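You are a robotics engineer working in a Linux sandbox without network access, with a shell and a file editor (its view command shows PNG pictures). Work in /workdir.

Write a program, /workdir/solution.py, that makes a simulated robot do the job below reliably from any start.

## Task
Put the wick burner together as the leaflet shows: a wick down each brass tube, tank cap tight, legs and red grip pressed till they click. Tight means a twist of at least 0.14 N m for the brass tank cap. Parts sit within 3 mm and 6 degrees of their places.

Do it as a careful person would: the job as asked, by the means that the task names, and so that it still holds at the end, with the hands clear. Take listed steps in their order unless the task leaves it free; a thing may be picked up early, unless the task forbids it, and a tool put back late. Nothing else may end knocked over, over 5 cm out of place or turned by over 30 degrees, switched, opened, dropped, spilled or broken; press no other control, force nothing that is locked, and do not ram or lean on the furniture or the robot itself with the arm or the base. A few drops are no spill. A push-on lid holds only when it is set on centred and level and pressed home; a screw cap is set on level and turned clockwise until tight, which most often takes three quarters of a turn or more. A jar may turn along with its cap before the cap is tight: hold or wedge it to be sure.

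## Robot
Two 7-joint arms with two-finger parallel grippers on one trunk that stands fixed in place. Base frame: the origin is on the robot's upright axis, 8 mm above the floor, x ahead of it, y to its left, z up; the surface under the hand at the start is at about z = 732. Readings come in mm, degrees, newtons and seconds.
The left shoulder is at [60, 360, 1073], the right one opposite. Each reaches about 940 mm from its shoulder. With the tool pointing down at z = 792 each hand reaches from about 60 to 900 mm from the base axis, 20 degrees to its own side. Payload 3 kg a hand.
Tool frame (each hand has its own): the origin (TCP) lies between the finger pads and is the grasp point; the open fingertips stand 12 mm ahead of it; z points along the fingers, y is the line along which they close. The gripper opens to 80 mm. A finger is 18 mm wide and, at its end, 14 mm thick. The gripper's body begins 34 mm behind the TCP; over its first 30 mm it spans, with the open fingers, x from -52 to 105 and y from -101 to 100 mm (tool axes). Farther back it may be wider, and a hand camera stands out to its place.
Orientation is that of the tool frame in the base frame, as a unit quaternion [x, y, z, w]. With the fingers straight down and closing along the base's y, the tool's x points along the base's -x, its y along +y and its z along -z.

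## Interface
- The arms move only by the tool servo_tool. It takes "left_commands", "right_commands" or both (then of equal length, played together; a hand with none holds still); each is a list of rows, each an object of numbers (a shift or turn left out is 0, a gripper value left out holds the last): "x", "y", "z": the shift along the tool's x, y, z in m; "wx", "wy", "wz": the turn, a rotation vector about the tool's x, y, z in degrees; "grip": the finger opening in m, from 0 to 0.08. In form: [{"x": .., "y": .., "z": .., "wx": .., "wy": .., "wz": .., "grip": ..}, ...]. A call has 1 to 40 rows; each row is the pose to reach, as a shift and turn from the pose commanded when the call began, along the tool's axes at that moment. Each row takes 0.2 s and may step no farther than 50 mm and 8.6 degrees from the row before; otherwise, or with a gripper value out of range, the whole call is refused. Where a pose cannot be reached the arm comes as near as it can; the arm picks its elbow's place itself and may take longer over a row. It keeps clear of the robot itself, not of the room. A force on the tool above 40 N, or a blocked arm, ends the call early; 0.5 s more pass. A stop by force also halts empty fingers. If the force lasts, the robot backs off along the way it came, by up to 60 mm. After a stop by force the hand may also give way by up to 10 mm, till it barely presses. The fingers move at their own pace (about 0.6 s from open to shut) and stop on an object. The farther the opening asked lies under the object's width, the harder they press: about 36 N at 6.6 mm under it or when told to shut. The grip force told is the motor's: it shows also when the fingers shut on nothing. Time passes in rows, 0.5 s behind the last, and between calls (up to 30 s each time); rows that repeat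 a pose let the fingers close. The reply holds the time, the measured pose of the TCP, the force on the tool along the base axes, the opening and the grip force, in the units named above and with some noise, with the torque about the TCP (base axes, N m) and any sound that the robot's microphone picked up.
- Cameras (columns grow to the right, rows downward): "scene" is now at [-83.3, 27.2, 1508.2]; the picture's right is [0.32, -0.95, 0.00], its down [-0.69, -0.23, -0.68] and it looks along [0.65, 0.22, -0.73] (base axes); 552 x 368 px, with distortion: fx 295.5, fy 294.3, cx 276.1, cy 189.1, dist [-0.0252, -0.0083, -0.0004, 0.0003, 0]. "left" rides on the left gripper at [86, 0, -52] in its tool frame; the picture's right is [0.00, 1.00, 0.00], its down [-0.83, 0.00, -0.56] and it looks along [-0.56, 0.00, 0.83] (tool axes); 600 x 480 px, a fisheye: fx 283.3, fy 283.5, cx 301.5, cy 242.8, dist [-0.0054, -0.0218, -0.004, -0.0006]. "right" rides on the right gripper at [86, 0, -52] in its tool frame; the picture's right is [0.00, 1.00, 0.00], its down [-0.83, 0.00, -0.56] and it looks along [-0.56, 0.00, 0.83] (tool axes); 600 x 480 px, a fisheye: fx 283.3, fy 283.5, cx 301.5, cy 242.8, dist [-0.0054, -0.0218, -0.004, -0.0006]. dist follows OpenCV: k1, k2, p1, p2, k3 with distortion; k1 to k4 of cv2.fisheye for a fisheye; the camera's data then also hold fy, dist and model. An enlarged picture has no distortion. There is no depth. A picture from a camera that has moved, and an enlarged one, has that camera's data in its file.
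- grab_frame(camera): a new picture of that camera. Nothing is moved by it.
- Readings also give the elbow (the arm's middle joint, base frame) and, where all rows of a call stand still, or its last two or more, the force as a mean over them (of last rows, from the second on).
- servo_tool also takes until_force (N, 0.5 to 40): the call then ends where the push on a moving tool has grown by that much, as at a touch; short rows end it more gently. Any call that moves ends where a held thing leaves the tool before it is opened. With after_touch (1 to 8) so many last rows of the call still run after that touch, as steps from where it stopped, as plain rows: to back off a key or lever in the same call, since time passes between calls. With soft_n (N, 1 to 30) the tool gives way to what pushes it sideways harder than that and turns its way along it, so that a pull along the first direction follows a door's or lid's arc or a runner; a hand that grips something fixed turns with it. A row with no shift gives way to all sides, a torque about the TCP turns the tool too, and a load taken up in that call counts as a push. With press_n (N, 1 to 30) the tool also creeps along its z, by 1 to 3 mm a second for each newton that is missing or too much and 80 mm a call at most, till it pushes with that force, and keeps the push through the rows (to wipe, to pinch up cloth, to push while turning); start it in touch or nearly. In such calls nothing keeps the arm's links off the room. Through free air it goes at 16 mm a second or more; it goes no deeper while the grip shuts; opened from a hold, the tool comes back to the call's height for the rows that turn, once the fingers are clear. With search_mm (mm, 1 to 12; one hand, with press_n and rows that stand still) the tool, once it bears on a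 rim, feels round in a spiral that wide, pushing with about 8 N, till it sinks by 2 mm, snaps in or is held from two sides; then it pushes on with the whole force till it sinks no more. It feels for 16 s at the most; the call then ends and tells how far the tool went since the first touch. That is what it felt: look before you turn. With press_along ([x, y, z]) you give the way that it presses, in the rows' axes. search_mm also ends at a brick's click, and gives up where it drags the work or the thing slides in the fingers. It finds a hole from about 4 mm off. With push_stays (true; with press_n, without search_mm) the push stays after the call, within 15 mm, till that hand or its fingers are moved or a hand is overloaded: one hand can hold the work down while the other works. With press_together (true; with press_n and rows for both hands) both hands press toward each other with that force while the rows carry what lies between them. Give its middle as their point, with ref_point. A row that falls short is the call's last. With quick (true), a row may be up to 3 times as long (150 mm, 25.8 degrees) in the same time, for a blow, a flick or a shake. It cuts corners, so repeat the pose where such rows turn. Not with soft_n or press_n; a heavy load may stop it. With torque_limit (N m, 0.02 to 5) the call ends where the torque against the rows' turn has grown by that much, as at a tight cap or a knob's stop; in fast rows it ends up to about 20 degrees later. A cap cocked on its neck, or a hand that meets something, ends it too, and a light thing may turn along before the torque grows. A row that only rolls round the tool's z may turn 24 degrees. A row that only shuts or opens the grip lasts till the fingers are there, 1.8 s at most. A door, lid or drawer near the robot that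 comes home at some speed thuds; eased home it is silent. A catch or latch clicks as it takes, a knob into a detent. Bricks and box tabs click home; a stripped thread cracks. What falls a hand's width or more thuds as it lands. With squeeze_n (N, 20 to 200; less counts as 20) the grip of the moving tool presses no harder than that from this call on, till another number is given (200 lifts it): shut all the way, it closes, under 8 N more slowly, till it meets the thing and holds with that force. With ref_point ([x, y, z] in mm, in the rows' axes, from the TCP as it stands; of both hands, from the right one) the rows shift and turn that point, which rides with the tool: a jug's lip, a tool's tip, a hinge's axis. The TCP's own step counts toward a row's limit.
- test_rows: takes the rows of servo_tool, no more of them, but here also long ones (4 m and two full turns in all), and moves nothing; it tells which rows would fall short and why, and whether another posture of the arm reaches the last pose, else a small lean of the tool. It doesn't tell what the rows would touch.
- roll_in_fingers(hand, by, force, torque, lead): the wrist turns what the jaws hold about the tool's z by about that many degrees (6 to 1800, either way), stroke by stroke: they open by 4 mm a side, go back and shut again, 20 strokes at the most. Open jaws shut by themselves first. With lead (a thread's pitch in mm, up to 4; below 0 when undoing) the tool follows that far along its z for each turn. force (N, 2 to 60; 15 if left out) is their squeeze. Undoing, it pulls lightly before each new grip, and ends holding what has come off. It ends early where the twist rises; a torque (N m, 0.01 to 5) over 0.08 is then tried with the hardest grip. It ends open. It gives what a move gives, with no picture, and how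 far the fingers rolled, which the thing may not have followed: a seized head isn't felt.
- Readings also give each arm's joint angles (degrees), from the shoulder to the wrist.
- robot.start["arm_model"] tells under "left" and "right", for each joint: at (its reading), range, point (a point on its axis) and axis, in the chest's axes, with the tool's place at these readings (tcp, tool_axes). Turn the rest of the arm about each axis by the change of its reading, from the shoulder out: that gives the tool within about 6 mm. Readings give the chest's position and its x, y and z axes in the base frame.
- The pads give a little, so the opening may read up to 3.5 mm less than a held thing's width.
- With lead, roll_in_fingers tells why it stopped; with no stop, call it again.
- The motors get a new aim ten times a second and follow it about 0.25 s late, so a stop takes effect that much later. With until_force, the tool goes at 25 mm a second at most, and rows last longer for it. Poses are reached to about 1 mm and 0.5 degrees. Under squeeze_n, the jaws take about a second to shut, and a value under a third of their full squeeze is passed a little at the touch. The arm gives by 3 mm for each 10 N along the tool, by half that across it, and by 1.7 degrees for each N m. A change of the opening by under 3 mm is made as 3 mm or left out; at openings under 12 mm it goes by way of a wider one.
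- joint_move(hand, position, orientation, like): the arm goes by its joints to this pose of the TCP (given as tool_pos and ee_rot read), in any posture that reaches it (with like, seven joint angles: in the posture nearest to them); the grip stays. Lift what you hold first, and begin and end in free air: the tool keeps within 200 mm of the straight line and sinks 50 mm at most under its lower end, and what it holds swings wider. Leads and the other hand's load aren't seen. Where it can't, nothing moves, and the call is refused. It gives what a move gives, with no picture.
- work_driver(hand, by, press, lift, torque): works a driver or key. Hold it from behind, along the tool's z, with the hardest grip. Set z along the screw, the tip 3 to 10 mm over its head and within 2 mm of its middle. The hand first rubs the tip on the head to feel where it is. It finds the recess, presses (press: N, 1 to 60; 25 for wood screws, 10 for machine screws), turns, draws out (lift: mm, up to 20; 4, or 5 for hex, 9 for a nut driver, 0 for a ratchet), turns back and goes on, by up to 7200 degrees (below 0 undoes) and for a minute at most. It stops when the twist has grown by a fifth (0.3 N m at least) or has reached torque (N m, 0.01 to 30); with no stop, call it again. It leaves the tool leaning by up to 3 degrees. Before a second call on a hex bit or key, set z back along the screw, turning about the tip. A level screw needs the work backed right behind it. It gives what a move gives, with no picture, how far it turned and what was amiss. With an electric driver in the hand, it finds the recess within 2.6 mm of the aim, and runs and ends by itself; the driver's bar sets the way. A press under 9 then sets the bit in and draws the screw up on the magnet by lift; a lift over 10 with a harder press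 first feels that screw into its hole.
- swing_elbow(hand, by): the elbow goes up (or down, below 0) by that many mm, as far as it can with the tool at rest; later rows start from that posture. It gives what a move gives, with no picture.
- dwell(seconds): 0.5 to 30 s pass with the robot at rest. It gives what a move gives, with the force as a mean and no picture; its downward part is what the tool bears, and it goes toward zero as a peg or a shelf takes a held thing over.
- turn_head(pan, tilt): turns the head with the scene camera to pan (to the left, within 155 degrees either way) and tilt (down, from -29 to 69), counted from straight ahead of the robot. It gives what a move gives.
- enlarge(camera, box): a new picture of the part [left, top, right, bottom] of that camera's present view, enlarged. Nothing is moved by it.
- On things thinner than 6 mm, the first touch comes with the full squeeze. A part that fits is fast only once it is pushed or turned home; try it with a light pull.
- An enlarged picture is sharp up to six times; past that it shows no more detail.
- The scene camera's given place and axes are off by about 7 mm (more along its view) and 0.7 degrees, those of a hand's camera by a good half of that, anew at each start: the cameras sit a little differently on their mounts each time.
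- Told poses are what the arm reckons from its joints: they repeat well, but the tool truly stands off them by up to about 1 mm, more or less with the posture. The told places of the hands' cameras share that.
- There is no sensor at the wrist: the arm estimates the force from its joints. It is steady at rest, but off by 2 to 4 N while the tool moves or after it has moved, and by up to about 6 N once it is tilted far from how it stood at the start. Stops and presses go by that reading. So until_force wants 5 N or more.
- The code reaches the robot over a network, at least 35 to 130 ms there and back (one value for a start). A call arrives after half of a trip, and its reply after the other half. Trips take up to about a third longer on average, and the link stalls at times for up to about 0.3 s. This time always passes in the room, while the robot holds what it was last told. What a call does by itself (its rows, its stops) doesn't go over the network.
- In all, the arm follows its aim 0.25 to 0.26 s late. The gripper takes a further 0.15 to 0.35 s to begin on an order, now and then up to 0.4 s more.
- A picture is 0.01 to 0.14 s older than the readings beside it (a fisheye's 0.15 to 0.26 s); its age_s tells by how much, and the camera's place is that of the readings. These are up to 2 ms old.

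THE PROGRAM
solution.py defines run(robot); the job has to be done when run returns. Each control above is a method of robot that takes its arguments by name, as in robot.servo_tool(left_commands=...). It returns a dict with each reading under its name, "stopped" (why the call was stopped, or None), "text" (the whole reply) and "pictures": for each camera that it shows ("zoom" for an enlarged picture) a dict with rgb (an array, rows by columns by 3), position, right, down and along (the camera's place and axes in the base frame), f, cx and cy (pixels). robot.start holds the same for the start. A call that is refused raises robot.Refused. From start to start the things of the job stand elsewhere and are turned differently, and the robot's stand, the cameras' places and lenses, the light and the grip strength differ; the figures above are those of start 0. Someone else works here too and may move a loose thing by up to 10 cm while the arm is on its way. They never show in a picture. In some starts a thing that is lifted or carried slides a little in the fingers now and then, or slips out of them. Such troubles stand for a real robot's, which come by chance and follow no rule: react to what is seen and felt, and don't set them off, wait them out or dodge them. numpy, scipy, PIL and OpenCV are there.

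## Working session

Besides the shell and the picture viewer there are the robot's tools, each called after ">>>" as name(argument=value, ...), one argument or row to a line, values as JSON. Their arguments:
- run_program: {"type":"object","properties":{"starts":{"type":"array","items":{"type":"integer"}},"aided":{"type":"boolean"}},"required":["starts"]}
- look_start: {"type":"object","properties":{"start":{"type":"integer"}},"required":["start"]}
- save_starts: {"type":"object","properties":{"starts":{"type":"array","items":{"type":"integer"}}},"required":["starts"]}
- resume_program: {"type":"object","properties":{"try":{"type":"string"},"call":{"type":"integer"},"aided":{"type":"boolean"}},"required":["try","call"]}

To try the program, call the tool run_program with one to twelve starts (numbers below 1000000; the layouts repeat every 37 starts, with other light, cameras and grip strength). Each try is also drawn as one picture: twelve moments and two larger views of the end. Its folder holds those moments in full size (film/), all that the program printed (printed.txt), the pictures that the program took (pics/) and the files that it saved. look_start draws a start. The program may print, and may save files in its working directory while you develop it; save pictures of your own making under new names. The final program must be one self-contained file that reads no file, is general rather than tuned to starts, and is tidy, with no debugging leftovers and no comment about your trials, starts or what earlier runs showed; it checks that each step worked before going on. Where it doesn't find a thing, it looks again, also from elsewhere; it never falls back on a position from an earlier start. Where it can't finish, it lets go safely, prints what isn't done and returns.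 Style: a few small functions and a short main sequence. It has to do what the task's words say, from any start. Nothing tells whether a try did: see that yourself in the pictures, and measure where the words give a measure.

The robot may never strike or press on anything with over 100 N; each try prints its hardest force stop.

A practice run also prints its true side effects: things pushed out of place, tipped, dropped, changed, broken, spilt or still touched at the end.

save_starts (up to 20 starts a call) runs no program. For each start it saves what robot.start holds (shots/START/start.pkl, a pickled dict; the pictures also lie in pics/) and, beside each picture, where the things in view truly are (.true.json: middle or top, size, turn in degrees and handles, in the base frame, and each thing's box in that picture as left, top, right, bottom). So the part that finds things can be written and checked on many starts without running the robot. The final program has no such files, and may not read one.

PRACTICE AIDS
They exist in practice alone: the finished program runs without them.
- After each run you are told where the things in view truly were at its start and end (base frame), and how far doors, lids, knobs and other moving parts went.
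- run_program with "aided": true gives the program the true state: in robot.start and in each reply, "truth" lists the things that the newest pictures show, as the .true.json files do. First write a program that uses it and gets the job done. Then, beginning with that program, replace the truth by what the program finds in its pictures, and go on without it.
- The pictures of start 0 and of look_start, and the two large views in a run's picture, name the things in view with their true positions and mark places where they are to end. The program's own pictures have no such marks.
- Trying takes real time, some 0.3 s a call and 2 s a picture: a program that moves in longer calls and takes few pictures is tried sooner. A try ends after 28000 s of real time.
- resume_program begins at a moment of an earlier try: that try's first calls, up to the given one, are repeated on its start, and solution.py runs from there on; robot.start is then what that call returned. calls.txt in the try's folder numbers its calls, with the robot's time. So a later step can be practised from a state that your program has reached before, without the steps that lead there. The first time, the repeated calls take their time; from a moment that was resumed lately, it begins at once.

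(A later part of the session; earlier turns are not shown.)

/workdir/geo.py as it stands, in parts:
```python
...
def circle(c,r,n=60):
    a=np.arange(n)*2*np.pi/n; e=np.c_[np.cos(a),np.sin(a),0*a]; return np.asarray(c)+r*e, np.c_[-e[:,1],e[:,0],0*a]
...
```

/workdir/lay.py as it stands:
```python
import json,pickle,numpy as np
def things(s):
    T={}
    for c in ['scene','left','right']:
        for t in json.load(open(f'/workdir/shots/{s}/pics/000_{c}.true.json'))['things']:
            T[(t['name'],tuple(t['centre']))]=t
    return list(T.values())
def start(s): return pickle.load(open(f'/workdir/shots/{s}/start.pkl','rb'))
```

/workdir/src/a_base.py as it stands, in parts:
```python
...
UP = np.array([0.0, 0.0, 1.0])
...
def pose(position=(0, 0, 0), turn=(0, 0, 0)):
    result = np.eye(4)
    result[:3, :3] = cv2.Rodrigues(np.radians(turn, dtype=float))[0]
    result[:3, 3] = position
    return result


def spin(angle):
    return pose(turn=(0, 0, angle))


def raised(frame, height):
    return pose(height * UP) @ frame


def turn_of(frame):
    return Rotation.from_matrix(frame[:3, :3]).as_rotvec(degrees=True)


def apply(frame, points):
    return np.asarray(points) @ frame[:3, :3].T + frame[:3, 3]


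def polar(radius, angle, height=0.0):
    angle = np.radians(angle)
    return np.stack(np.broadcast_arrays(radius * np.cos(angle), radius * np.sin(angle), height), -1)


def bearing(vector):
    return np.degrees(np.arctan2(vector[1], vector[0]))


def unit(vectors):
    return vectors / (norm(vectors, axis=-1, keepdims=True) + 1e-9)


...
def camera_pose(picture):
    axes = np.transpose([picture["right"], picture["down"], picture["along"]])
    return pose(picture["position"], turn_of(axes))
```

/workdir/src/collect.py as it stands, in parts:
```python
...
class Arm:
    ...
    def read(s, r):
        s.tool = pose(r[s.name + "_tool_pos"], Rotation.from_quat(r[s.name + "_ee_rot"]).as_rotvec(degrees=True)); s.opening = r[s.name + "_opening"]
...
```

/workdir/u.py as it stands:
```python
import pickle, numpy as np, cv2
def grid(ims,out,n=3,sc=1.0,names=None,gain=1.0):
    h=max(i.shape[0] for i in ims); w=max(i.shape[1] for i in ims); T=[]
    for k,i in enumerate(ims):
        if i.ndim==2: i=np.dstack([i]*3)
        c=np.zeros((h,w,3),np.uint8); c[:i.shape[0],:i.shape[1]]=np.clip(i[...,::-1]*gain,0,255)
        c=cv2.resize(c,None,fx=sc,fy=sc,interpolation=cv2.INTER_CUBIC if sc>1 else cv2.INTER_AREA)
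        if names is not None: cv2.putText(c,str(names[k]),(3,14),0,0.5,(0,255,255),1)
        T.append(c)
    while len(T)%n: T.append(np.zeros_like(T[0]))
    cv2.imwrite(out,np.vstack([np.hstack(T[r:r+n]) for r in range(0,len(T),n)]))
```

View /workdir/v/a.png

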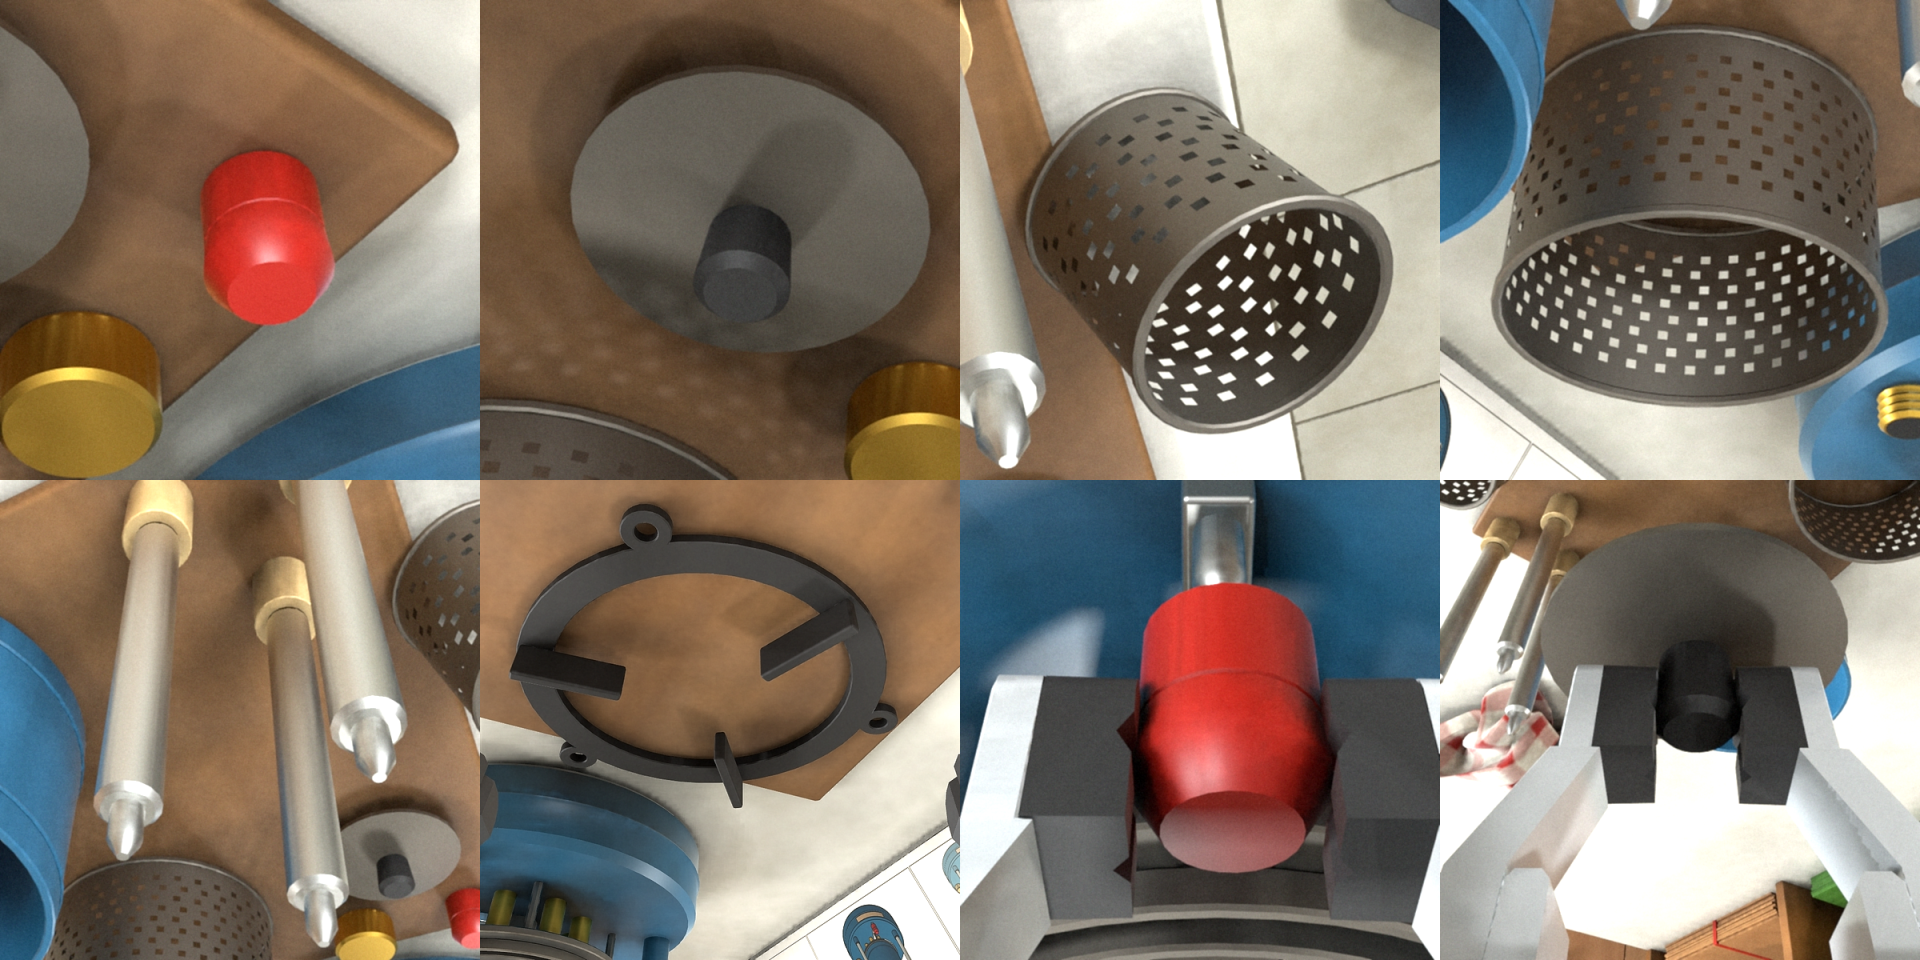

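```bash
cd /workdir; cat > src/b_vision.py <<'E'
# ------------------------------------------------------------------ shapes

class Shape:
    """Turned profiles [(radius, height), ...] about upright axes, and straight edges."""

    def __init__(self, *profiles, lines=()):
        self.profiles = profiles
        self.bands = np.array([[*at[:2], *a, *b] for at, profile in profiles
                               for a, b in zip(profile, profile[1:])]).reshape(-1, 6)
        edges = [circle_edge(at, *corner) for at, profile in profiles for corner in profile if corner[0]]
        self.edges = np.vstack(edges + [line_edge(*ends) for ends in lines])
        self.radius = norm(self.edges[:, :2], axis=1).max()
        self.height = self.edges[:, 2].max()
        self.middle = UP * self.height / 2

    def flanks(self, eye):
        """The lines along which the sight from the eye grazes the outer walls."""
        for x, y, r0, z0, r1, z1 in self.bands[self.bands[:, 5] - self.bands[:, 3] > 3]:
            sight = eye - [x, y, 0]
            cosine = (r0 + (r1 - r0) * (eye[2] - z0) / (z1 - z0)) / norm(sight[:2])
            for side in (-1, 1) if abs(cosine) < 0.8 else ():
                angle = bearing(sight) + side * np.degrees(np.arccos(cosine))
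                yield line_edge(polar(r0, angle, z0) + [x, y, 0], polar(r1, angle, z1) + [x, y, 0])

    def hides(self, frame, points, eye):
        points = apply(inv(frame), points)[:, None, None]
        ray = unit(apply(inv(frame), eye) - points) + 1e-9
        r0, z0, r1, z1 = self.bands.T[2:, :, None]
        offset = points[..., :2] - self.bands[:, None, :2]
        nearest = -(offset * ray[..., :2]).sum(-1) / (ray[..., :2] ** 2).sum(-1)
        runs = np.concatenate(np.broadcast_arrays(-1e9, 0.6, nearest, 1e9), -1)
        share = np.clip((points[..., 2] + runs * ray[..., 2] - z0) / (z1 - z0 + 1e-6), 0, 1)
        runs = (z0 + share * (z1 - z0) - points[..., 2]) / ray[..., 2]
        outside = (norm(offset + runs[..., None] * ray[..., :2], axis=-1) - r0 - share * (r1 - r0)) * (runs > 0.5)
        return ((outside.max(-1) > 0.05) & (outside.min(-1) < -0.05)).any(-1)

    def outline(self, frame, eye):
        """Points and directions of the edges that show from the eye."""
        edges = np.vstack([self.edges, *self.flanks(apply(inv(frame), eye))])
        points = apply(frame, edges[:, :3])
        shown = ~self.hides(frame, points, eye)
        return points[shown], edges[shown, 3:] @ frame[:3, :3].T


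def circle_edge(at, radius, height):
    angles = np.linspace(0, 360, int(8 * np.sqrt(radius)), endpoint=False)
    return np.hstack([polar(radius, angles, height) + [*at[:2], 0], polar(1, angles + 90)])


def line_edge(start, end):
    points = np.linspace(start, end, int(2 * np.sqrt(norm(np.subtract(end, start)))) + 2)[1:-1]
    return np.hstack([points, np.tile(unit(np.subtract(end, start)), (len(points), 1))])


def tube(inner, outer, height):
    return AXIS, [(inner, 0), (outer, 0), (outer, height), (inner, height), (inner, 0.1)]


def pad_edges(opening):
    """The edges of the finger pads that face the hand's camera."""
    edges = [[(8.8, 9.45, -5), (8.8, 9.45, 6)], [(8.8, 14.3, -5), (8.8, 14.3, 6)], [(6, 0, 11.56), (6, 9, 11.56)],
             [(8.8, 0, -5.75), (8.8, 8, -5.75)], [(-8.8, 0, -5.75), (-8.8, 8, -5.75)], [(-8.8, 0, -5.75), (-8.8, 0, 0.7)],
             [(-8.8, 0, -5.75), (-2.3, 0, -5.75)], [(8.8, 0, -5.75), (2.3, 0, -5.75)]]
    return Shape(lines=[(np.array(ends) + [0, opening / 2, 0]) * [1, side, 1] for ends in edges for side in (-1, 1)])


def hand_boxes(opening):
    """Corners (low, high) of boxes round the fingers, the body, the wrist and, last two, the camera."""
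    fingers = [[(-9, 0, -6), (9, 14.5, 12)], [(-10, 5, -15), (10, 21, -6)], [(-11, 9, -35), (11, 27, -15)]]
    fingers = np.array(fingers) + [0, opening / 2, 0]
    body = [[(-23, -103, -115), (23, 103, -34)], [(-53, -17, -84), (-23, 17, -36)], [(-46, -46, -260), (46, 46, -105)],
            [(20, -14, -100), (75, 14, -65)], [(72, -14, -86), (106, 14, -44)]]
    return np.sort(np.vstack([fingers, fingers * [1, -1, 1], body]), axis=1)


AXIS = (0, 0)
TUBES = polar(43, 22.5 + 45 * np.arange(8), 48)
SOCKETS = polar(101, np.array([90, 210, 330]), 47)
NECK, LEVER_PIN = polar(101, 30, 54), polar(101, 270, 53.5)
TANK = Shape(
    (AXIS, [(122, 0), (122, 42), (117.5, 47), (0, 47)]),
    (AXIS, [(35.5, 78.5), (34.2, 80), (25.5, 80), (25.5, 84), (22, 88), (0, 88)]),
    (AXIS, [(73.2, 79.2), (63.8, 80), (63.8, 85), (61, 85), (61, 80), (53.1, 80), (53.1, 85), (50.2, 85), (50.2, 76)]),
    (NECK, [(11.5, 47), (11.5, 60), (8.5, 60), (0, 60)]),
    (LEVER_PIN, [(3.5, 53.5), (3.5, 63.5), (2.2, 65.5), (0, 65.5)]),
    *[(at, [(7, 72), (7, 80), (5.7, 80), (4.2, 77.5)]) for at in TUBES],
    *[(at, [(9.3, 47), (9.3, 65.5), (6.6, 65.5), (5.2, 62.5)]) for at in SOCKETS])
WICK = Shape((AXIS, [(0, 0), (3.7, 0), (3.7, 49.5), (0, 50)]))
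WICK_HOLDER = Shape((AXIS, [(8, 0), (8, 18), (5.2, 18), (4, 16)]))
LEG = Shape((AXIS, [(0, 0), (4.7, 0), (4.7, 18.5), (7, 18.5), (7, 126.5), (5.6, 128.5), (3.4, 128.5), (3.4, 135), (1.2, 139), (0, 139)]))
LEG_HOLDER = Shape((AXIS, [(10.5, -8), (10.5, 20), (7, 20)]))
GRIP = Shape((AXIS, [(0, 0), (4.5, 0), (10, 0), (10.1, 12), (10.4, 19), (7, 24), (0, 24)]))
CAP = Shape((AXIS, [(0, 0), (15.5, 0), (15.6, 14.5), (14, 16), (0, 16)]))
SPREADER = Shape((AXIS, [(0, 0), (22, 0), (25.5, 8), (31, 8), (31, 9.5), (6.6, 11.5), (8, 25), (6, 27), (0, 27)]))
SMALL_SLEEVE = Shape(tube(26.7, 29.5, 64))
LARGE_SLEEVE = Shape(tube(54.5, 57.3, 64))
JACKET = Shape(tube(65.5, 68.5, 88))
PAN_RING = Shape(
    tube(76, 93.6, 6), *[(at, tube(4.7, 10.5, 6)[1]) for at in SOCKETS],
    lines=[apply(spin(angle), [(40, y, 24), (90, y, 24)]) for angle in (30, 150, 270) for y in (-2.5, 2.5)])


# ------------------------------------------------------------------ vision

DIRECTIONS = 12


def edge_distances(rgb):
    """For each edge direction, every pixel's distance from the nearest edge running that way."""
    image = cv2.GaussianBlur(np.sqrt(rgb.astype(np.float32) + 6), (0, 0), 1.1)
    slope = 200 * (cv2.Sobel(image, -1, 1, 0) + 1j * cv2.Sobel(image, -1, 0, 1))
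    slope = np.sqrt((slope ** 2).sum(2))
    grain = np.median(abs(slope))
    edges = cv2.Canny(slope.real.astype(np.int16), slope.imag.astype(np.int16), 2.5 * grain, 4 * grain, L2gradient=True) > 0
    across = np.angle(slope) * DIRECTIONS / np.pi
    masks = [edges & (abs((across - k) % DIRECTIONS - DIRECTIONS / 2) < 1.3) for k in range(DIRECTIONS)]
    return np.stack([cv2.distanceTransform(np.uint8(~mask), cv2.DIST_L2, 3) for mask in masks])


class View:
    """A picture without distortion, its camera's pose, and the hand that shows in it."""

    def __init__(self, picture, camera, tool=None, opening=80):
        self.rgb, self.f, self.eye = picture["rgb"], picture["f"], camera[:3, 3]
        self.matrix = np.array([[self.f, 0, picture["cx"]], [0, self.f, picture["cy"]], [0, 0, 1]]) @ inv(camera)[:3]
        self.size = np.array(self.rgb.shape[1::-1])
        self.tool, self.opening = tool, opening
        self.distances = edge_distances(self.rgb)

    def project(self, points):
        image = apply(self.matrix, points)
        return image[..., :2] / np.maximum(image[..., 2:], 1)

    def pixels(self, points):
        pixels = np.clip(self.project(points) + 0.5, 0, self.size - 1).astype(np.int32)
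        return pixels[..., 1], pixels[..., 0]

    def coloured(self, colour):
        """Pixels whose red / green, blue / green and brightness, relative to the table's, lie in a range."""
        image = cv2.blur(self.rgb.astype(np.float32), (3, 3)) + 3
        red, green, blue = np.moveaxis(image / np.percentile(image, 85, axis=(0, 1)), 2, 0)
        tint = np.dstack([red / green, blue / green, green])
        return ((tint > colour[0]) & (tint < colour[1])).all(2)

    def shows(self, points, others):
        pixels = self.project(points)
        shown = ((pixels > 2) & (pixels < self.size - 3)).all(1)
        if self.tool is not None:
            eye = apply(inv(self.tool), self.eye)
            runs = (hand_boxes(self.opening)[:-2, None] - eye) / (apply(inv(self.tool), points) - eye + 1e-9)[:, None]
            enter, leave = runs.min(2).max(-1), runs.max(2).min(-1)
            shown &= ~((enter < leave) & (enter > 0) & (enter < 1)).any(0)
        for shape, frame in others:
            shown[shown] = ~shape.hides(frame, points[shown], self.eye)
        return shown

    def template(self, shape, frame, others=(), count=240):
        """Visible edge points, their directions in the picture, and the size of a pixel there."""
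        points, along = shape.outline(frame, self.eye)
        shown = np.flatnonzero(self.shows(points, others))
        shown = np.random.default_rng(0).permutation(shown)[:count]
        points, along = points[shown], along[shown]
        angles = bearing((self.project(points + 0.1 * along) - self.project(points)).T)
        directions = np.rint(angles * DIRECTIONS / 180).astype(int) % DIRECTIONS
        return points, directions, apply(self.matrix, points)[:, 2] / self.f

    def support(self, points, directions, scale, slack):
        """How well each point lies on an edge of its direction, from 0 to 1."""
        distance = self.distances[(directions, *self.pixels(points))]
        return 1 / (1 + np.minimum(distance / (1.2 + slack / scale), 1e3) ** 2)


def agreement(views, shape, frame, others=()):
    """The share of the shape's visible edges that the pictures show."""
    support = np.concatenate([view.support(*view.template(shape, frame, others), 0.2) for view in views])
    return support.sum() / max(len(support), 15)


def fit(views, shape, frame, spread, others=(), pivot=None):
    """The pose near the frame that agrees best with the pictures; spread is its doubt in x, y, z and about them."""
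    random, spread = np.random.default_rng(0), np.array(spread, float)
    centre = apply(frame, shape.middle if pivot is None else pivot)
    mean, scatter = np.zeros(6), np.eye(6)
    for step in range(14):
        change = mean * spread
        found = pose(centre + change[:3], change[3:]) @ pose(-centre) @ frame
        if step in (0, 3, 6, 9):
            templates, origin = [view.template(shape, found, others) for view in views], change
        trials = mean + random.standard_normal((1500 if step < 2 else 300, 6)) @ scatter.T
        moves = (trials * spread - origin)[:, None]
        slack = max(0.15, 0.25 * spread[:3].max() * 0.7 ** step)
        support = [view.support(points + moves[..., :3] + np.cross(np.radians(moves[..., 3:]), points - centre - origin[:3]), *rest, slack)
                   for view, (points, *rest) in zip(views, templates)]
        support = np.hstack(support)
        merit = support.sum(1) / max(support.shape[1], 15) - 0.002 * (trials ** 2).sum(1)
        best = trials[np.argsort(-merit)[:24]]
        mean = best[:1 + step].mean(0)
        scatter = np.linalg.cholesky((best - mean).T @ (best - mean) / 20 + 0.03 * scatter @ scatter.T)
    return found


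def candidates(views, shape, colour, rests, centre, reach, count):
    """Poses within reach of the centre where the shape may be, best first."""
    masks = [view.coloured(colour) for view in views]
    skin = np.random.default_rng(0).permutation(shape.edges[:, :3])[:20]
    skin = skin - 1.5 * unit(skin - shape.middle)
    step = np.clip(shape.radius / 8, 2, 4)
    tile = np.mgrid[-40:40:step, -40:40:step, 0:1].reshape(3, -1).T
    tiles = [offset for offset in np.mgrid[-400:401:80, -400:401:80, 0:1].reshape(3, -1).T if norm(offset) < reach + 30]
    found = []
    for rest, offset in itertools.product(rests, tiles):
        frame = pose(offset + [*centre[:2], 0]) @ rest
        tinted = [mask[view.pixels(apply(frame, skin) + tile[:, None])].mean(1) for view, mask in zip(views, masks)]
        shifts = tile[np.mean(tinted, 0) > 0.55]
        if len(shifts):
            templates = [view.template(shape, frame, count=80) for view in views]
            merit = sum(view.support(points + shifts[:, None], *more, step / 4).sum(1) / max(len(points), 25)
                        for view, (points, *more) in zip(views, templates))
            found += [(merit[k], pose(shifts[k]) @ frame) for k in np.argsort(-merit)[:3 * count]]
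    chosen = []
    for _, frame in sorted(found, key=lambda item: -item[0]):
        ends = [0 * UP, shape.height * UP]
        if len(chosen) < count and all(abs(apply(frame, ends) - apply(other, ends)).max() > 8 for other in chosen):
            chosen.append(frame)
    return chosen


E
cat > dv.py <<'E'
import pickle,glob,time,sys
exec(open('/workdir/src/a_base.py').read()+open('/workdir/src/b_vision.py').read())
from u import grid
from lay import things
np.set_printoptions(suppress=True,precision=2,linewidth=200)
SETS={int(p.split('start')[1]):p for p in sorted(glob.glob('/workdir/runs/01[12]_start*'))}
def load(s): return pickle.load(open(SETS[s]+'/D.pkl','rb'))
def overlay(v,items,sc=1,gain=1.4,others=()):
    im=np.clip(cv2.resize(v.rgb,None,fx=sc,fy=sc,interpolation=cv2.INTER_CUBIC)*gain,0,255).astype(np.uint8)
    for sh,fr in items:
        t=v.template(sh,fr,others,2000); s=v.support(*t,.2)
        for u,k in zip((v.project(t[0])+.5)*sc-.5,s): cv2.circle(im,(int(round(u[0])),int(round(u[1]))),1,(0,255,0) if k>.5 else (255,0,255),-1)
    return im
E
cat > t1.py <<'E'
from dv import *
M={};ims=[]
for s in sorted(SETS):
    D=load(s)
    for k in (1,7):
        V=[View(d,d['told']) for d in D[k:k+3]]; sh=pad_edges(D[k]['opening']); t=time.time()
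        T=fit(V[:2],sh,np.eye(4),[3,3,3,.3,.3,.3]); T1=fit(V[:2],sh,T,[.5,.5,.5,.4,.4,.4]); t=time.time()-t
        s2=pad_edges(D[k+2]['opening']); T2=fit(V[2:],s2,T1,[.5,.5,.5,.01,.01,.01])
        M[s,D[k]['hand']]=inv(T1)@D[k]['told']
        print(s,D[k]['opening'],T1[:3,3],turn_of(T1),'%.2f %.2f'%(agreement(V[:2],sh,T1),agreement(V[2:],s2,T1)),(T2-T1)[:3,3],'%.1fs'%t)
        if s==0: ims+=[overlay(v,[(sh,T1)]) for v in V[:2]]+[np.uint8(V[0].distances.min(0)==0)*255]
pickle.dump(M,open('M3.pkl','wb')); grid(ims,'v/a.png',3,.8)
E
python3 t1.py
```

```text
0 80.0 [-3.23  3.29 -0.72] [ 0.02 -0.35  0.33] 0.90 0.84 [-0.44 -0.02  0.24] 0.1s
0 80.0 [ 4.19 -1.37 -7.54] [ 0.04 -0.16 -0.29] 0.93 0.88 [-0.07  0.02  0.01] 0.1s
2 80.1 [ 4.94 -1.4  -8.6 ] [-0.02  0.06 -0.02] 0.93 0.83 [-0.11 -0.08 -0.03] 0.1s
2 80.1 [-5.92 -4.22 -1.26] [0.12 0.45 0.46] 0.97 0.85 [ 0.03 -0.07 -0.08] 0.1s
4 80.1 [ 0.39 -1.59 -0.89] [-0.09  0.2   0.84] 0.91 0.90 [-0.29 -0.04  0.14] 0.1s
4 80.1 [ 3.63  4.06 -4.09] [ 0.15  0.19 -0.1 ] 0.96 0.82 [-0.12 -0.    0.06] 0.1s
6 79.9 [-2.94 -1.03  4.97] [ 0.04 -0.24 -0.46] 0.47 0.19 [ 0.99 -1.44 -0.9 ] 0.1s
6 79.9 [ 2.59 -2.57 -2.06] [-0.14  0.57  0.76] 0.97 0.92 [ 0.01 -0.05 -0.  ] 0.1s
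9 79.9 [ 0.56  0.95 -1.72] [ 0.49 -0.19  0.36] 0.97 0.90 [ 0.11 -0.09 -0.14] 0.1s
9 79.9 [ 5.48 -2.46 -4.47] [ 0.04 -0.16  0.38] 0.98 0.89 [-0.07 -0.03  0.04] 0.1s
10 80.0 [-5.4  -1.61  4.03] [-0.2  -0.02 -0.17] 0.95 0.83 [-0.15 -0.13  0.14] 0.1s
10 80.0 [-4.7   1.66  7.82] [-0.09  0.19  0.18] 0.92 0.79 [-0.06 -0.02 -0.03] 0.1s
12 79.9 [-4.68  2.46 -4.06] [0.05 0.03 0.16] 0.91 0.88 [-0.38  0.03  0.18] 0.1s
12 79.9 [-5.47 -4.33 -1.36] [ 0.61 -0.06  0.1 ] 0.97 0.87 [ 0.1   0.   -0.07] 0.1s
14 80.0 [-2.12  4.67  2.08] [ 0.04 -0.14  0.22] 0.91 0.93 [ 0.01 -0.1  -0.05] 0.1s
14 80.0 [ 6.09 -2.79 -7.65] [ 0.1   0.13 -0.01] 0.92 0.82 [ 0.12 -0.03 -0.06] 0.1s
17 80.1 [-1.57  2.15  0.45] [-0.04  0.11  0.07] 0.96 0.89 [-0.28 -0.01  0.16] 0.1s
17 80.1 [-3.62 -3.82  1.46] [-0.01 -0.12  0.21] 0.86 0.79 [-0.01 -0.1  -0.08] 0.1s
18 80.0 [ 5.33 -3.27 -6.01] [-0.07 -0.17  0.24] 0.97 0.91 [ 0.05 -0.02 -0.02] 0.1s
18 80.0 [-1.47 -0.39  5.37] [-0.12  0.3  -0.15] 0.96 0.87 [-0.14  0.05 -0.01] 0.1s
19 80.1 [ 4.15 -2.07 -8.59] [-0.35 -0.35 -0.02] 0.82 0.81 [ 0.05 -0.04 -0.05] 0.1s
19 80.1 [-6.16  2.16  8.97] [-0.35 -0.03  0.18] 0.88 0.88 [ 0.09 -0.03 -0.1 ] 0.1s
20 80.0 [-1.34 -0.84  0.07] [0.04 0.06 0.01] 0.96 0.87 [ 0.34 -0.03 -0.26] 0.1s
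20 80.0 [-4.2   1.07 -0.91] [ 0.22 -0.07  0.17] 0.81 0.84 [-0.2  -0.09  0.1 ] 0.1s
21 80.0 [-3.25 -4.19  1.13] [0.56 0.32 0.12] 0.97 0.83 [-0.31 -0.12  0.22] 0.1s
21 80.0 [-0.45  2.09 -1.15] [0.45 0.22 0.1 ] 0.79 0.70 [-0.13 -0.16  0.13] 0.1s
22 79.9 [-3.52 -2.85 -1.43] [-0.34  0.    0.22] 0.97 0.87 [-0.09 -0.14  0.04] 0.1s
22 79.9 [ 4.71 -4.03 -5.98] [ 0.39 -0.05  0.06] 0.87 0.89 [-0.22 -0.13  0.13] 0.1s
24 80.1 [-0.18  1.11 -6.61] [ 0.43 -0.14  0.02] 0.86 0.93 [ 0.19 -0.01 -0.08] 0.1s
24 80.1 [ 2.9  -1.42 -3.4 ] [0.64 0.08 0.46] 0.97 0.91 [ 0.12 -0.03 -0.08] 0.1s
25 80.0 [ 2.7   2.1  -8.22] [0.13 0.14 0.09] 0.94 0.93 [ 0.02 -0.04 -0.03] 0.1s
25 80.0 [-1.42  1.09  3.18] [0.03 0.06 0.12] 0.97 0.89 [-0.2  -0.01  0.11] 0.1s
27 80.0 [1.43 2.92 4.34] [-0.16 -0.05 -0.24] 0.98 0.93 [-0.06  0.    0.05] 0.1s
27 80.0 [ 1.99 -0.34 -0.33] [-0.15  0.37 -0.13] 0.90 0.84 [-0.01  0.14 -0.02] 0.1s
29 79.9 [2.2  0.79 1.42] [-0.08  0.08  0.23] 0.78 0.84 [-0.03  0.03  0.08] 0.1s
29 79.9 [ 0.3  -1.69  1.3 ] [0.   0.47 0.03] 0.92 0.89 [-0.01 -0.03 -0.05] 0.1s
```

View /workdir/v/a.png

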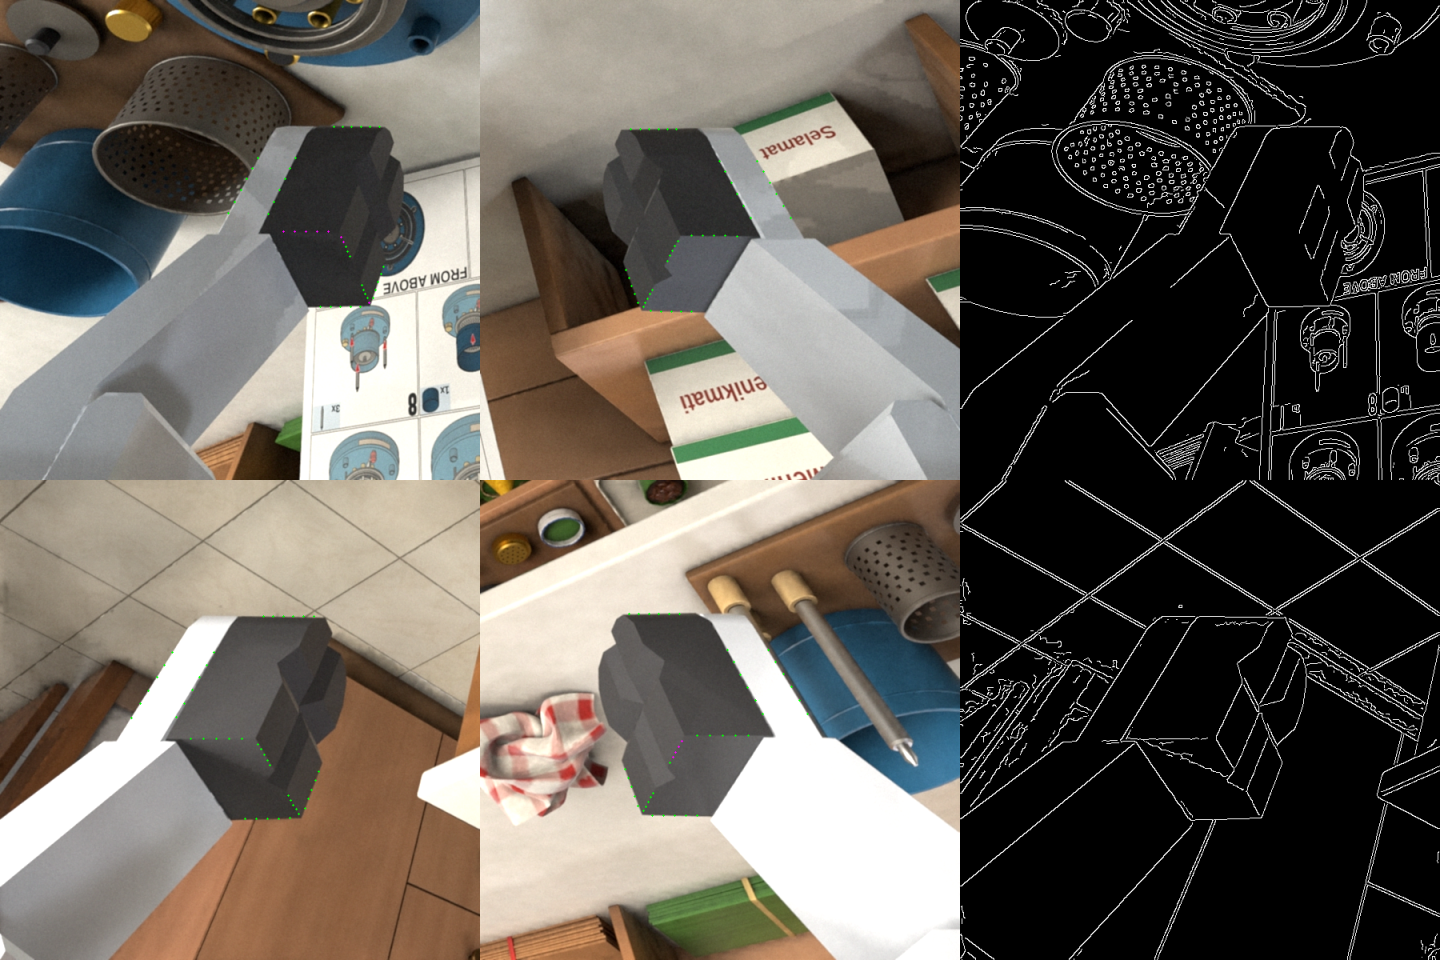

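```bash
cd /workdir; sed -i 's/np.mgrid\[-400:401:80, -400:401:80, 0:1\]/np.mgrid[-640:641:80, -640:641:80, 0:1]/' src/b_vision.py
cat > t2.py <<'E'
from dv import *
M={};ims=[];TK={}
BODY=Shape(TANK.profiles[0]); ROUND=Shape(*TANK.profiles[:3]); POSTS=Shape(*TANK.profiles[3:]); BLUE=((0,1.12,0),(.8,3,2))
for s in sorted(SETS):
    D=load(s); tr=[t for t in things(s) if 'tank' in t['name']][0]; true=np.r_[tr['centre'][:2],tr['foot_top_z'][0]]
    t=time.time(); sv=View(D[0],camera_pose(D[0])); C=candidates([sv],BODY,BLUE,[pose(740*UP)],(700,0),600,3)
    out=[s,'scene',[(c[:2,3]-true[:2]).round().tolist() for c in C[:1]],'%.1fs'%(time.time()-t)]
    for k in (1,7):
        V=[View(d,np.eye(4)) for d in D[k:k+2]]; sh=pad_edges(80)
        T=max((fit(V,sh,raised(inv(D[k]['told']),z),[3,3,3,.3,.3,.3]) for z in (-10,-5,0,5,10)),key=lambda T:agreement(V,sh,T)); T=fit(V,sh,T,[.5]*6)
        M[s,D[k]['hand']]=m=inv(D[k]['told'])@inv(T)
        d=D[k+3]; v=[View(d,camera_pose(d)@m,d['tool'])]; t=time.time()
        F=max((fit(v,ROUND,c,[4,4,6,0,0,0]) for c in candidates(v,ROUND,((0,0,0),(9,9,9)),[pose(z*UP) for z in (728,740,752)],C[0][:3,3],60,4)),key=lambda T:agreement(v,ROUND,T))
        F=max((F@spin(a) for a in range(0,360,3)),key=lambda T:agreement(v,POSTS,T)); F=fit(v,TANK,F,[1,1,2,0,0,2]); TK[s,D[k]['hand']]=F
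        G=fit(v,TANK,F,[1,1,2,.5,.5,2])
        out+=['| %.2f'%agreement(V,sh,T),(F[:3,3]-true).round(1),'%.1f'%((turn_of(F)[2]-tr['yaw']+180)%360-180),'%.2f'%agreement(v,TANK,F),'%.1fs'%(time.time()-t)]
        if s in(0,14,19) and k==7: ims.append(overlay(v[0],[(TANK,F)]))
    print(*out)
pickle.dump((M,TK),open('M3.pkl','wb')); grid(ims,'v/a.png',3,1)
E
python3 t2.py
```

```text
0 scene [[7.0, 1.0]] 0.1s | 0.90 [-0.6 -0.2 -0.5] -0.4 0.74 2.7s | 0.93 [ 1.   0.4 -0.5] -0.4 0.68 2.7sTraceback (most recent call last):
  File "/workdir/t2.py", line 13, in <module>
    F=max((fit(v,ROUND,c,[4,4,6,0,0,0]) for c in candidates(v,ROUND,((0,0,0),(9,9,9)),[pose(z*UP) for z in (728,740,752)],C[0][:3,3],60,4)),key=lambda T:agreement(v,ROUND,T))
                                                                                                                          ~^^^
IndexError: list index out of range
```

View /workdir/v/a.png

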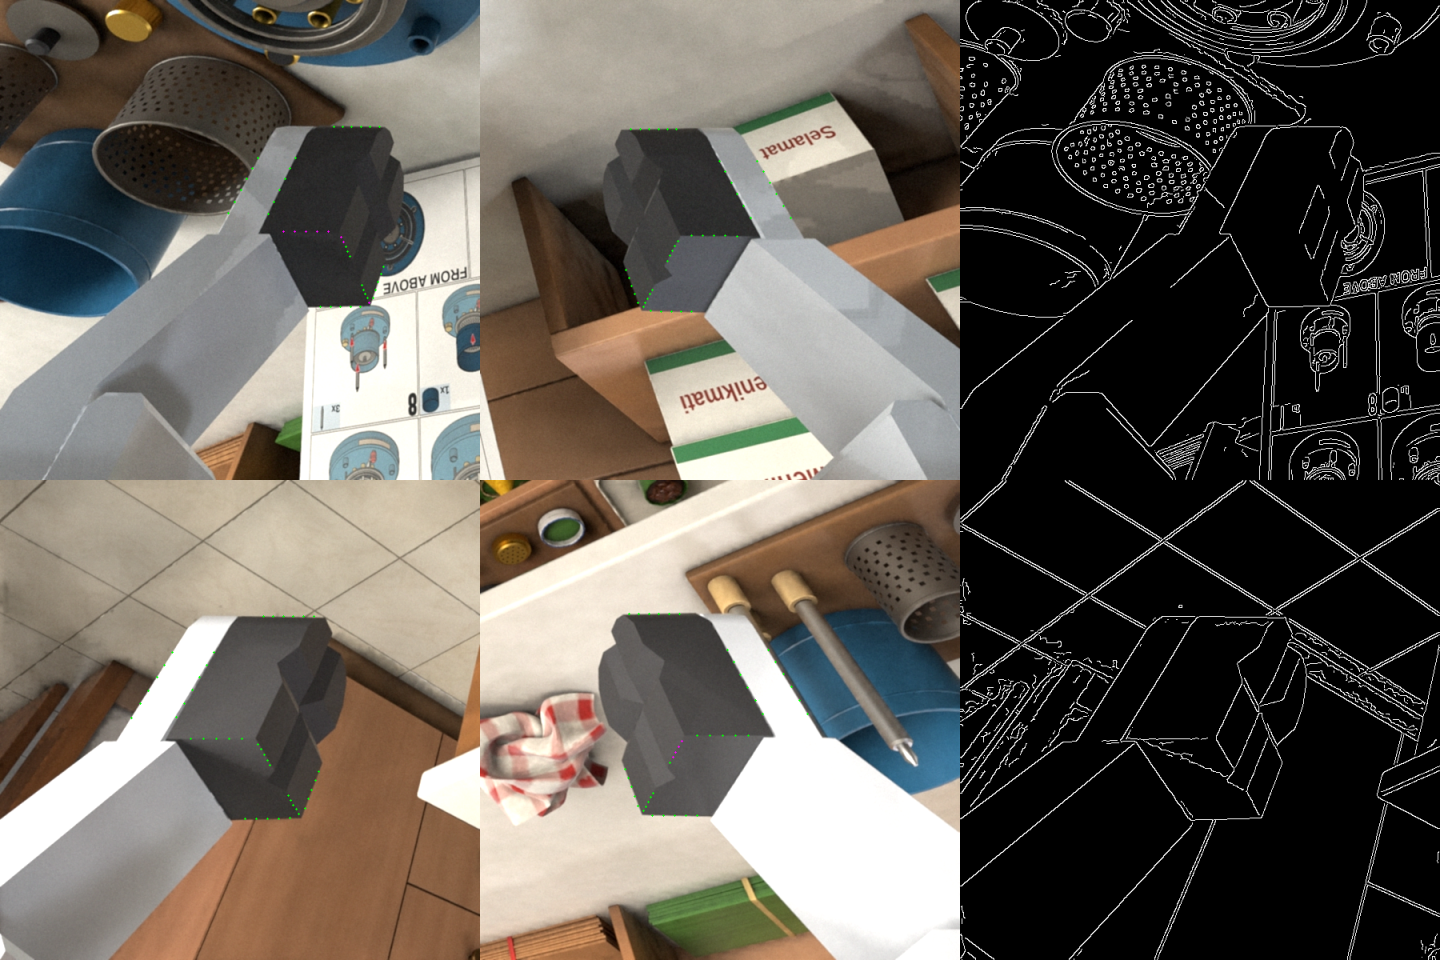

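```bash
cd /workdir; python3 - <<'E'
s=open('src/b_vision.py').read()
s=s.replace('''    def flanks(self, eye):''','''    def skin(self, count):
        """Points spread evenly over the surface."""
        x, y, r0, z0, r1, z1 = self.bands.T
        area = np.cumsum((r0 + r1) * np.hypot(r1 - r0, z1 - z0))
        share, band = np.modf(np.interp((np.arange(count) + 0.5) / count, np.r_[0, area] / area[-1], range(len(area) + 1)))
        x, y, r0, z0, r1, z1 = self.bands[band.astype(int)].T
        return polar(r0 + share * (r1 - r0), 137.5 * np.arange(count), z0 + share * (z1 - z0)) + np.c_[x, y, 0 * x]

    def flanks(self, eye):''')
s=s.replace('''    skin = np.random.default_rng(0).permutation(shape.edges[:, :3])[:20]
    skin = skin - 1.5 * unit(skin - shape.middle)
''','''    skin = shape.skin(20)
''')
open('src/b_vision.py','w').write(s)
E
sed -i 's/BODY=Shape(TANK.profiles\[0\])/BODY=Shape((AXIS,[(122,0),(122,42),(117.5,47),(90,47)]))/' t2.py; python3 t2.py
```

```text
0 scene [[11.0, 9.0]] 0.1s | 0.90 [-0.6 -0.2 -0.5] -0.3 0.74 2.7s | 0.93 [ 1.   0.4 -0.5] -0.4 0.68 2.7sTraceback (most recent call last):
  File "/workdir/t2.py", line 13, in <module>
    F=max((fit(v,ROUND,c,[4,4,6,0,0,0]) for c in candidates(v,ROUND,((0,0,0),(9,9,9)),[pose(z*UP) for z in (728,740,752)],C[0][:3,3],60,4)),key=lambda T:agreement(v,ROUND,T))
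                                                                                                                          ~^^^
IndexError: list index out of range
```

View /workdir/v/a.png

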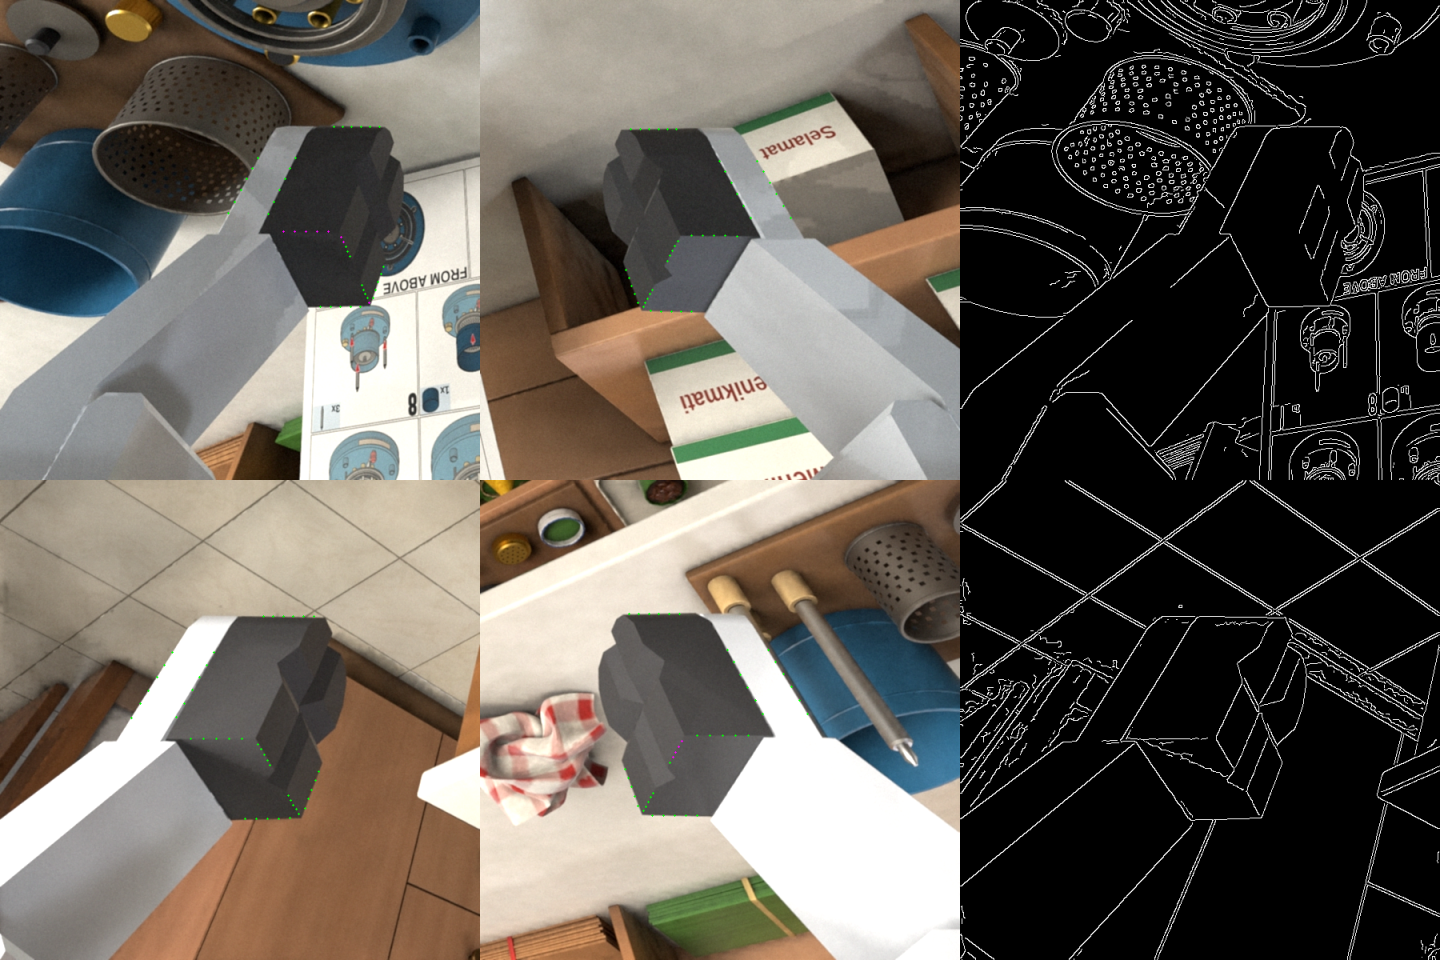

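```bash
cd /workdir; python3 - <<'E'
s=open('t2.py').read()
s=s.replace("C=candidates([sv],BODY,BLUE,[pose(740*UP)],(700,0),600,3)","G=np.mgrid[300:1100:5,-800:800:5,770:771][...,0].transpose(1,2,0); b=cv2.filter2D(np.float32(sv.coloured(BLUE)[sv.pixels(G)]),-1,np.float32(cv2.getStructuringElement(cv2.MORPH_ELLIPSE,(51,51)))); C=[pose(G.reshape(-1,3)[b.argmax()])]")
open('t2.py','w').write(s)
E
python3 t2.py
```

```text
0 scene [[332.0, -260.0]] 0.1s | 0.90 [ 213.6 -271.   -14.1] 155.0 0.27 2.3s | 0.93 [ 212. -300.   -4.] 50.0 0.00 2.3s
2 scene [[30.0, -378.0]] 0.1s | 0.93 [   2.9 -385.9   17.1] -7.5 0.56 2.3s | 0.97 [   0.3 -303.9  -19.4] 177.5 0.55 2.3s
4 scene [[41.0, -407.0]] 0.1s | 0.92 [  56.5 -331.2   18.6] 142.6 0.50 2.4s | 0.96 [ -79. -447.   -5.] 93.0 0.00 2.3s
6 scene [[13.0, -455.0]] 0.1s | 0.97 [  36.8 -423.6    2.4] 73.6 0.36 2.4s | 0.97 [-107. -495.  -10.] 98.0 0.00 2.3s
9 scene [[-15.0, -16.0]] 0.1s | 0.97 [ 0.3  0.5 -1.3] 0.7 0.67 2.7s | 0.98 [ 1.1  1.3 -1.1] 0.5 0.74 2.8s
10 scene [[6.0, -454.0]] 0.1s | 0.95 [  13.6 -569.    -0.8] 91.8 0.51 2.3s | 0.92 [-114. -494.  -13.] 92.0 0.00 2.2s
12 scene [[108.0, -401.0]] 0.1s | 0.91 [ 134.9 -400.   -16.5] 86.6 0.62 2.3s | 0.96 [ -12. -441.  -18.] 83.0 0.00 2.2s
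14 scene [[-25.0, -16.0]] 0.1s | 0.91 [ 1.  -0.5 -0.6] -0.3 0.66 2.7s | 0.92 [-0.8  0.4 -0.6] -0.4 0.75 2.6s
17 scene [[108.0, -384.0]] 0.1s | 0.96 [  69.1 -357.3   12.4] 94.1 0.49 2.2s | 0.87 [ -12. -424.  -14.] 82.0 0.00 2.1s
18 scene [[-11.0, -423.0]] 0.1s | 0.97 [  -2.6 -393.3   -6.9] 171.6 0.34 2.3s | 0.97 [-131. -463.  -20.] 102.0 0.00 2.1s
19 scene [[188.0, -350.0]] 0.1s | 0.82 [ 191.2 -242.6  -23.1] -154.0 0.38 2.3s | 0.88 [ 141.5 -249.4    0.5] 153.7 0.38 2.2s
20 scene [[69.0, -385.0]] 0.1s | 0.97 [  78.7 -348.3   16. ] -72.2 0.48 2.2s | 0.81 [  60.6 -297.3  -15. ] 89.6 0.45 2.2s
21 scene [[-6.0, -460.0]] 0.1s | 0.97 [ -33.8 -446.1    7.7] -50.4 0.37 2.3s | 0.79 [-126. -500.   -9.] 89.0 0.00 2.1s
22 scene [[-10.0, -396.0]] 0.1s | 0.98 [   6.6 -349.8   16. ] 137.7 0.55 2.1s | 0.87 [-130. -436.   -2.] 96.0 0.00 2.1s
24 scene [[-7.0, -484.0]] 0.1s | 0.86 [   1.8 -386.4   -1.3] 123.7 0.50 2.2s | 0.97 [-127. -524.  -12.] 103.0 0.00 2.1s
25 scene [[24.0, -389.0]] 0.1s | 0.94 [ -25.  -306.6   -4.8] -82.3 0.48 2.3s | 0.97 [  37.7 -284.6  -11.7] 95.7 0.53 2.2s
27 scene [[125.0, -367.0]] 0.1s | 0.98 [ 113.1 -406.   -19. ] -28.0 0.35 2.4s | 0.90 [  63.8 -289.5  -31.3] 79.1 0.54 2.2s
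29 scene [[118.0, -409.0]] 0.1s | 0.78 [ 103.9 -400.6    3.3] -98.3 0.48 2.2s | 0.92 [  -2. -449.  -11.] 171.0 0.00 2.1s
```

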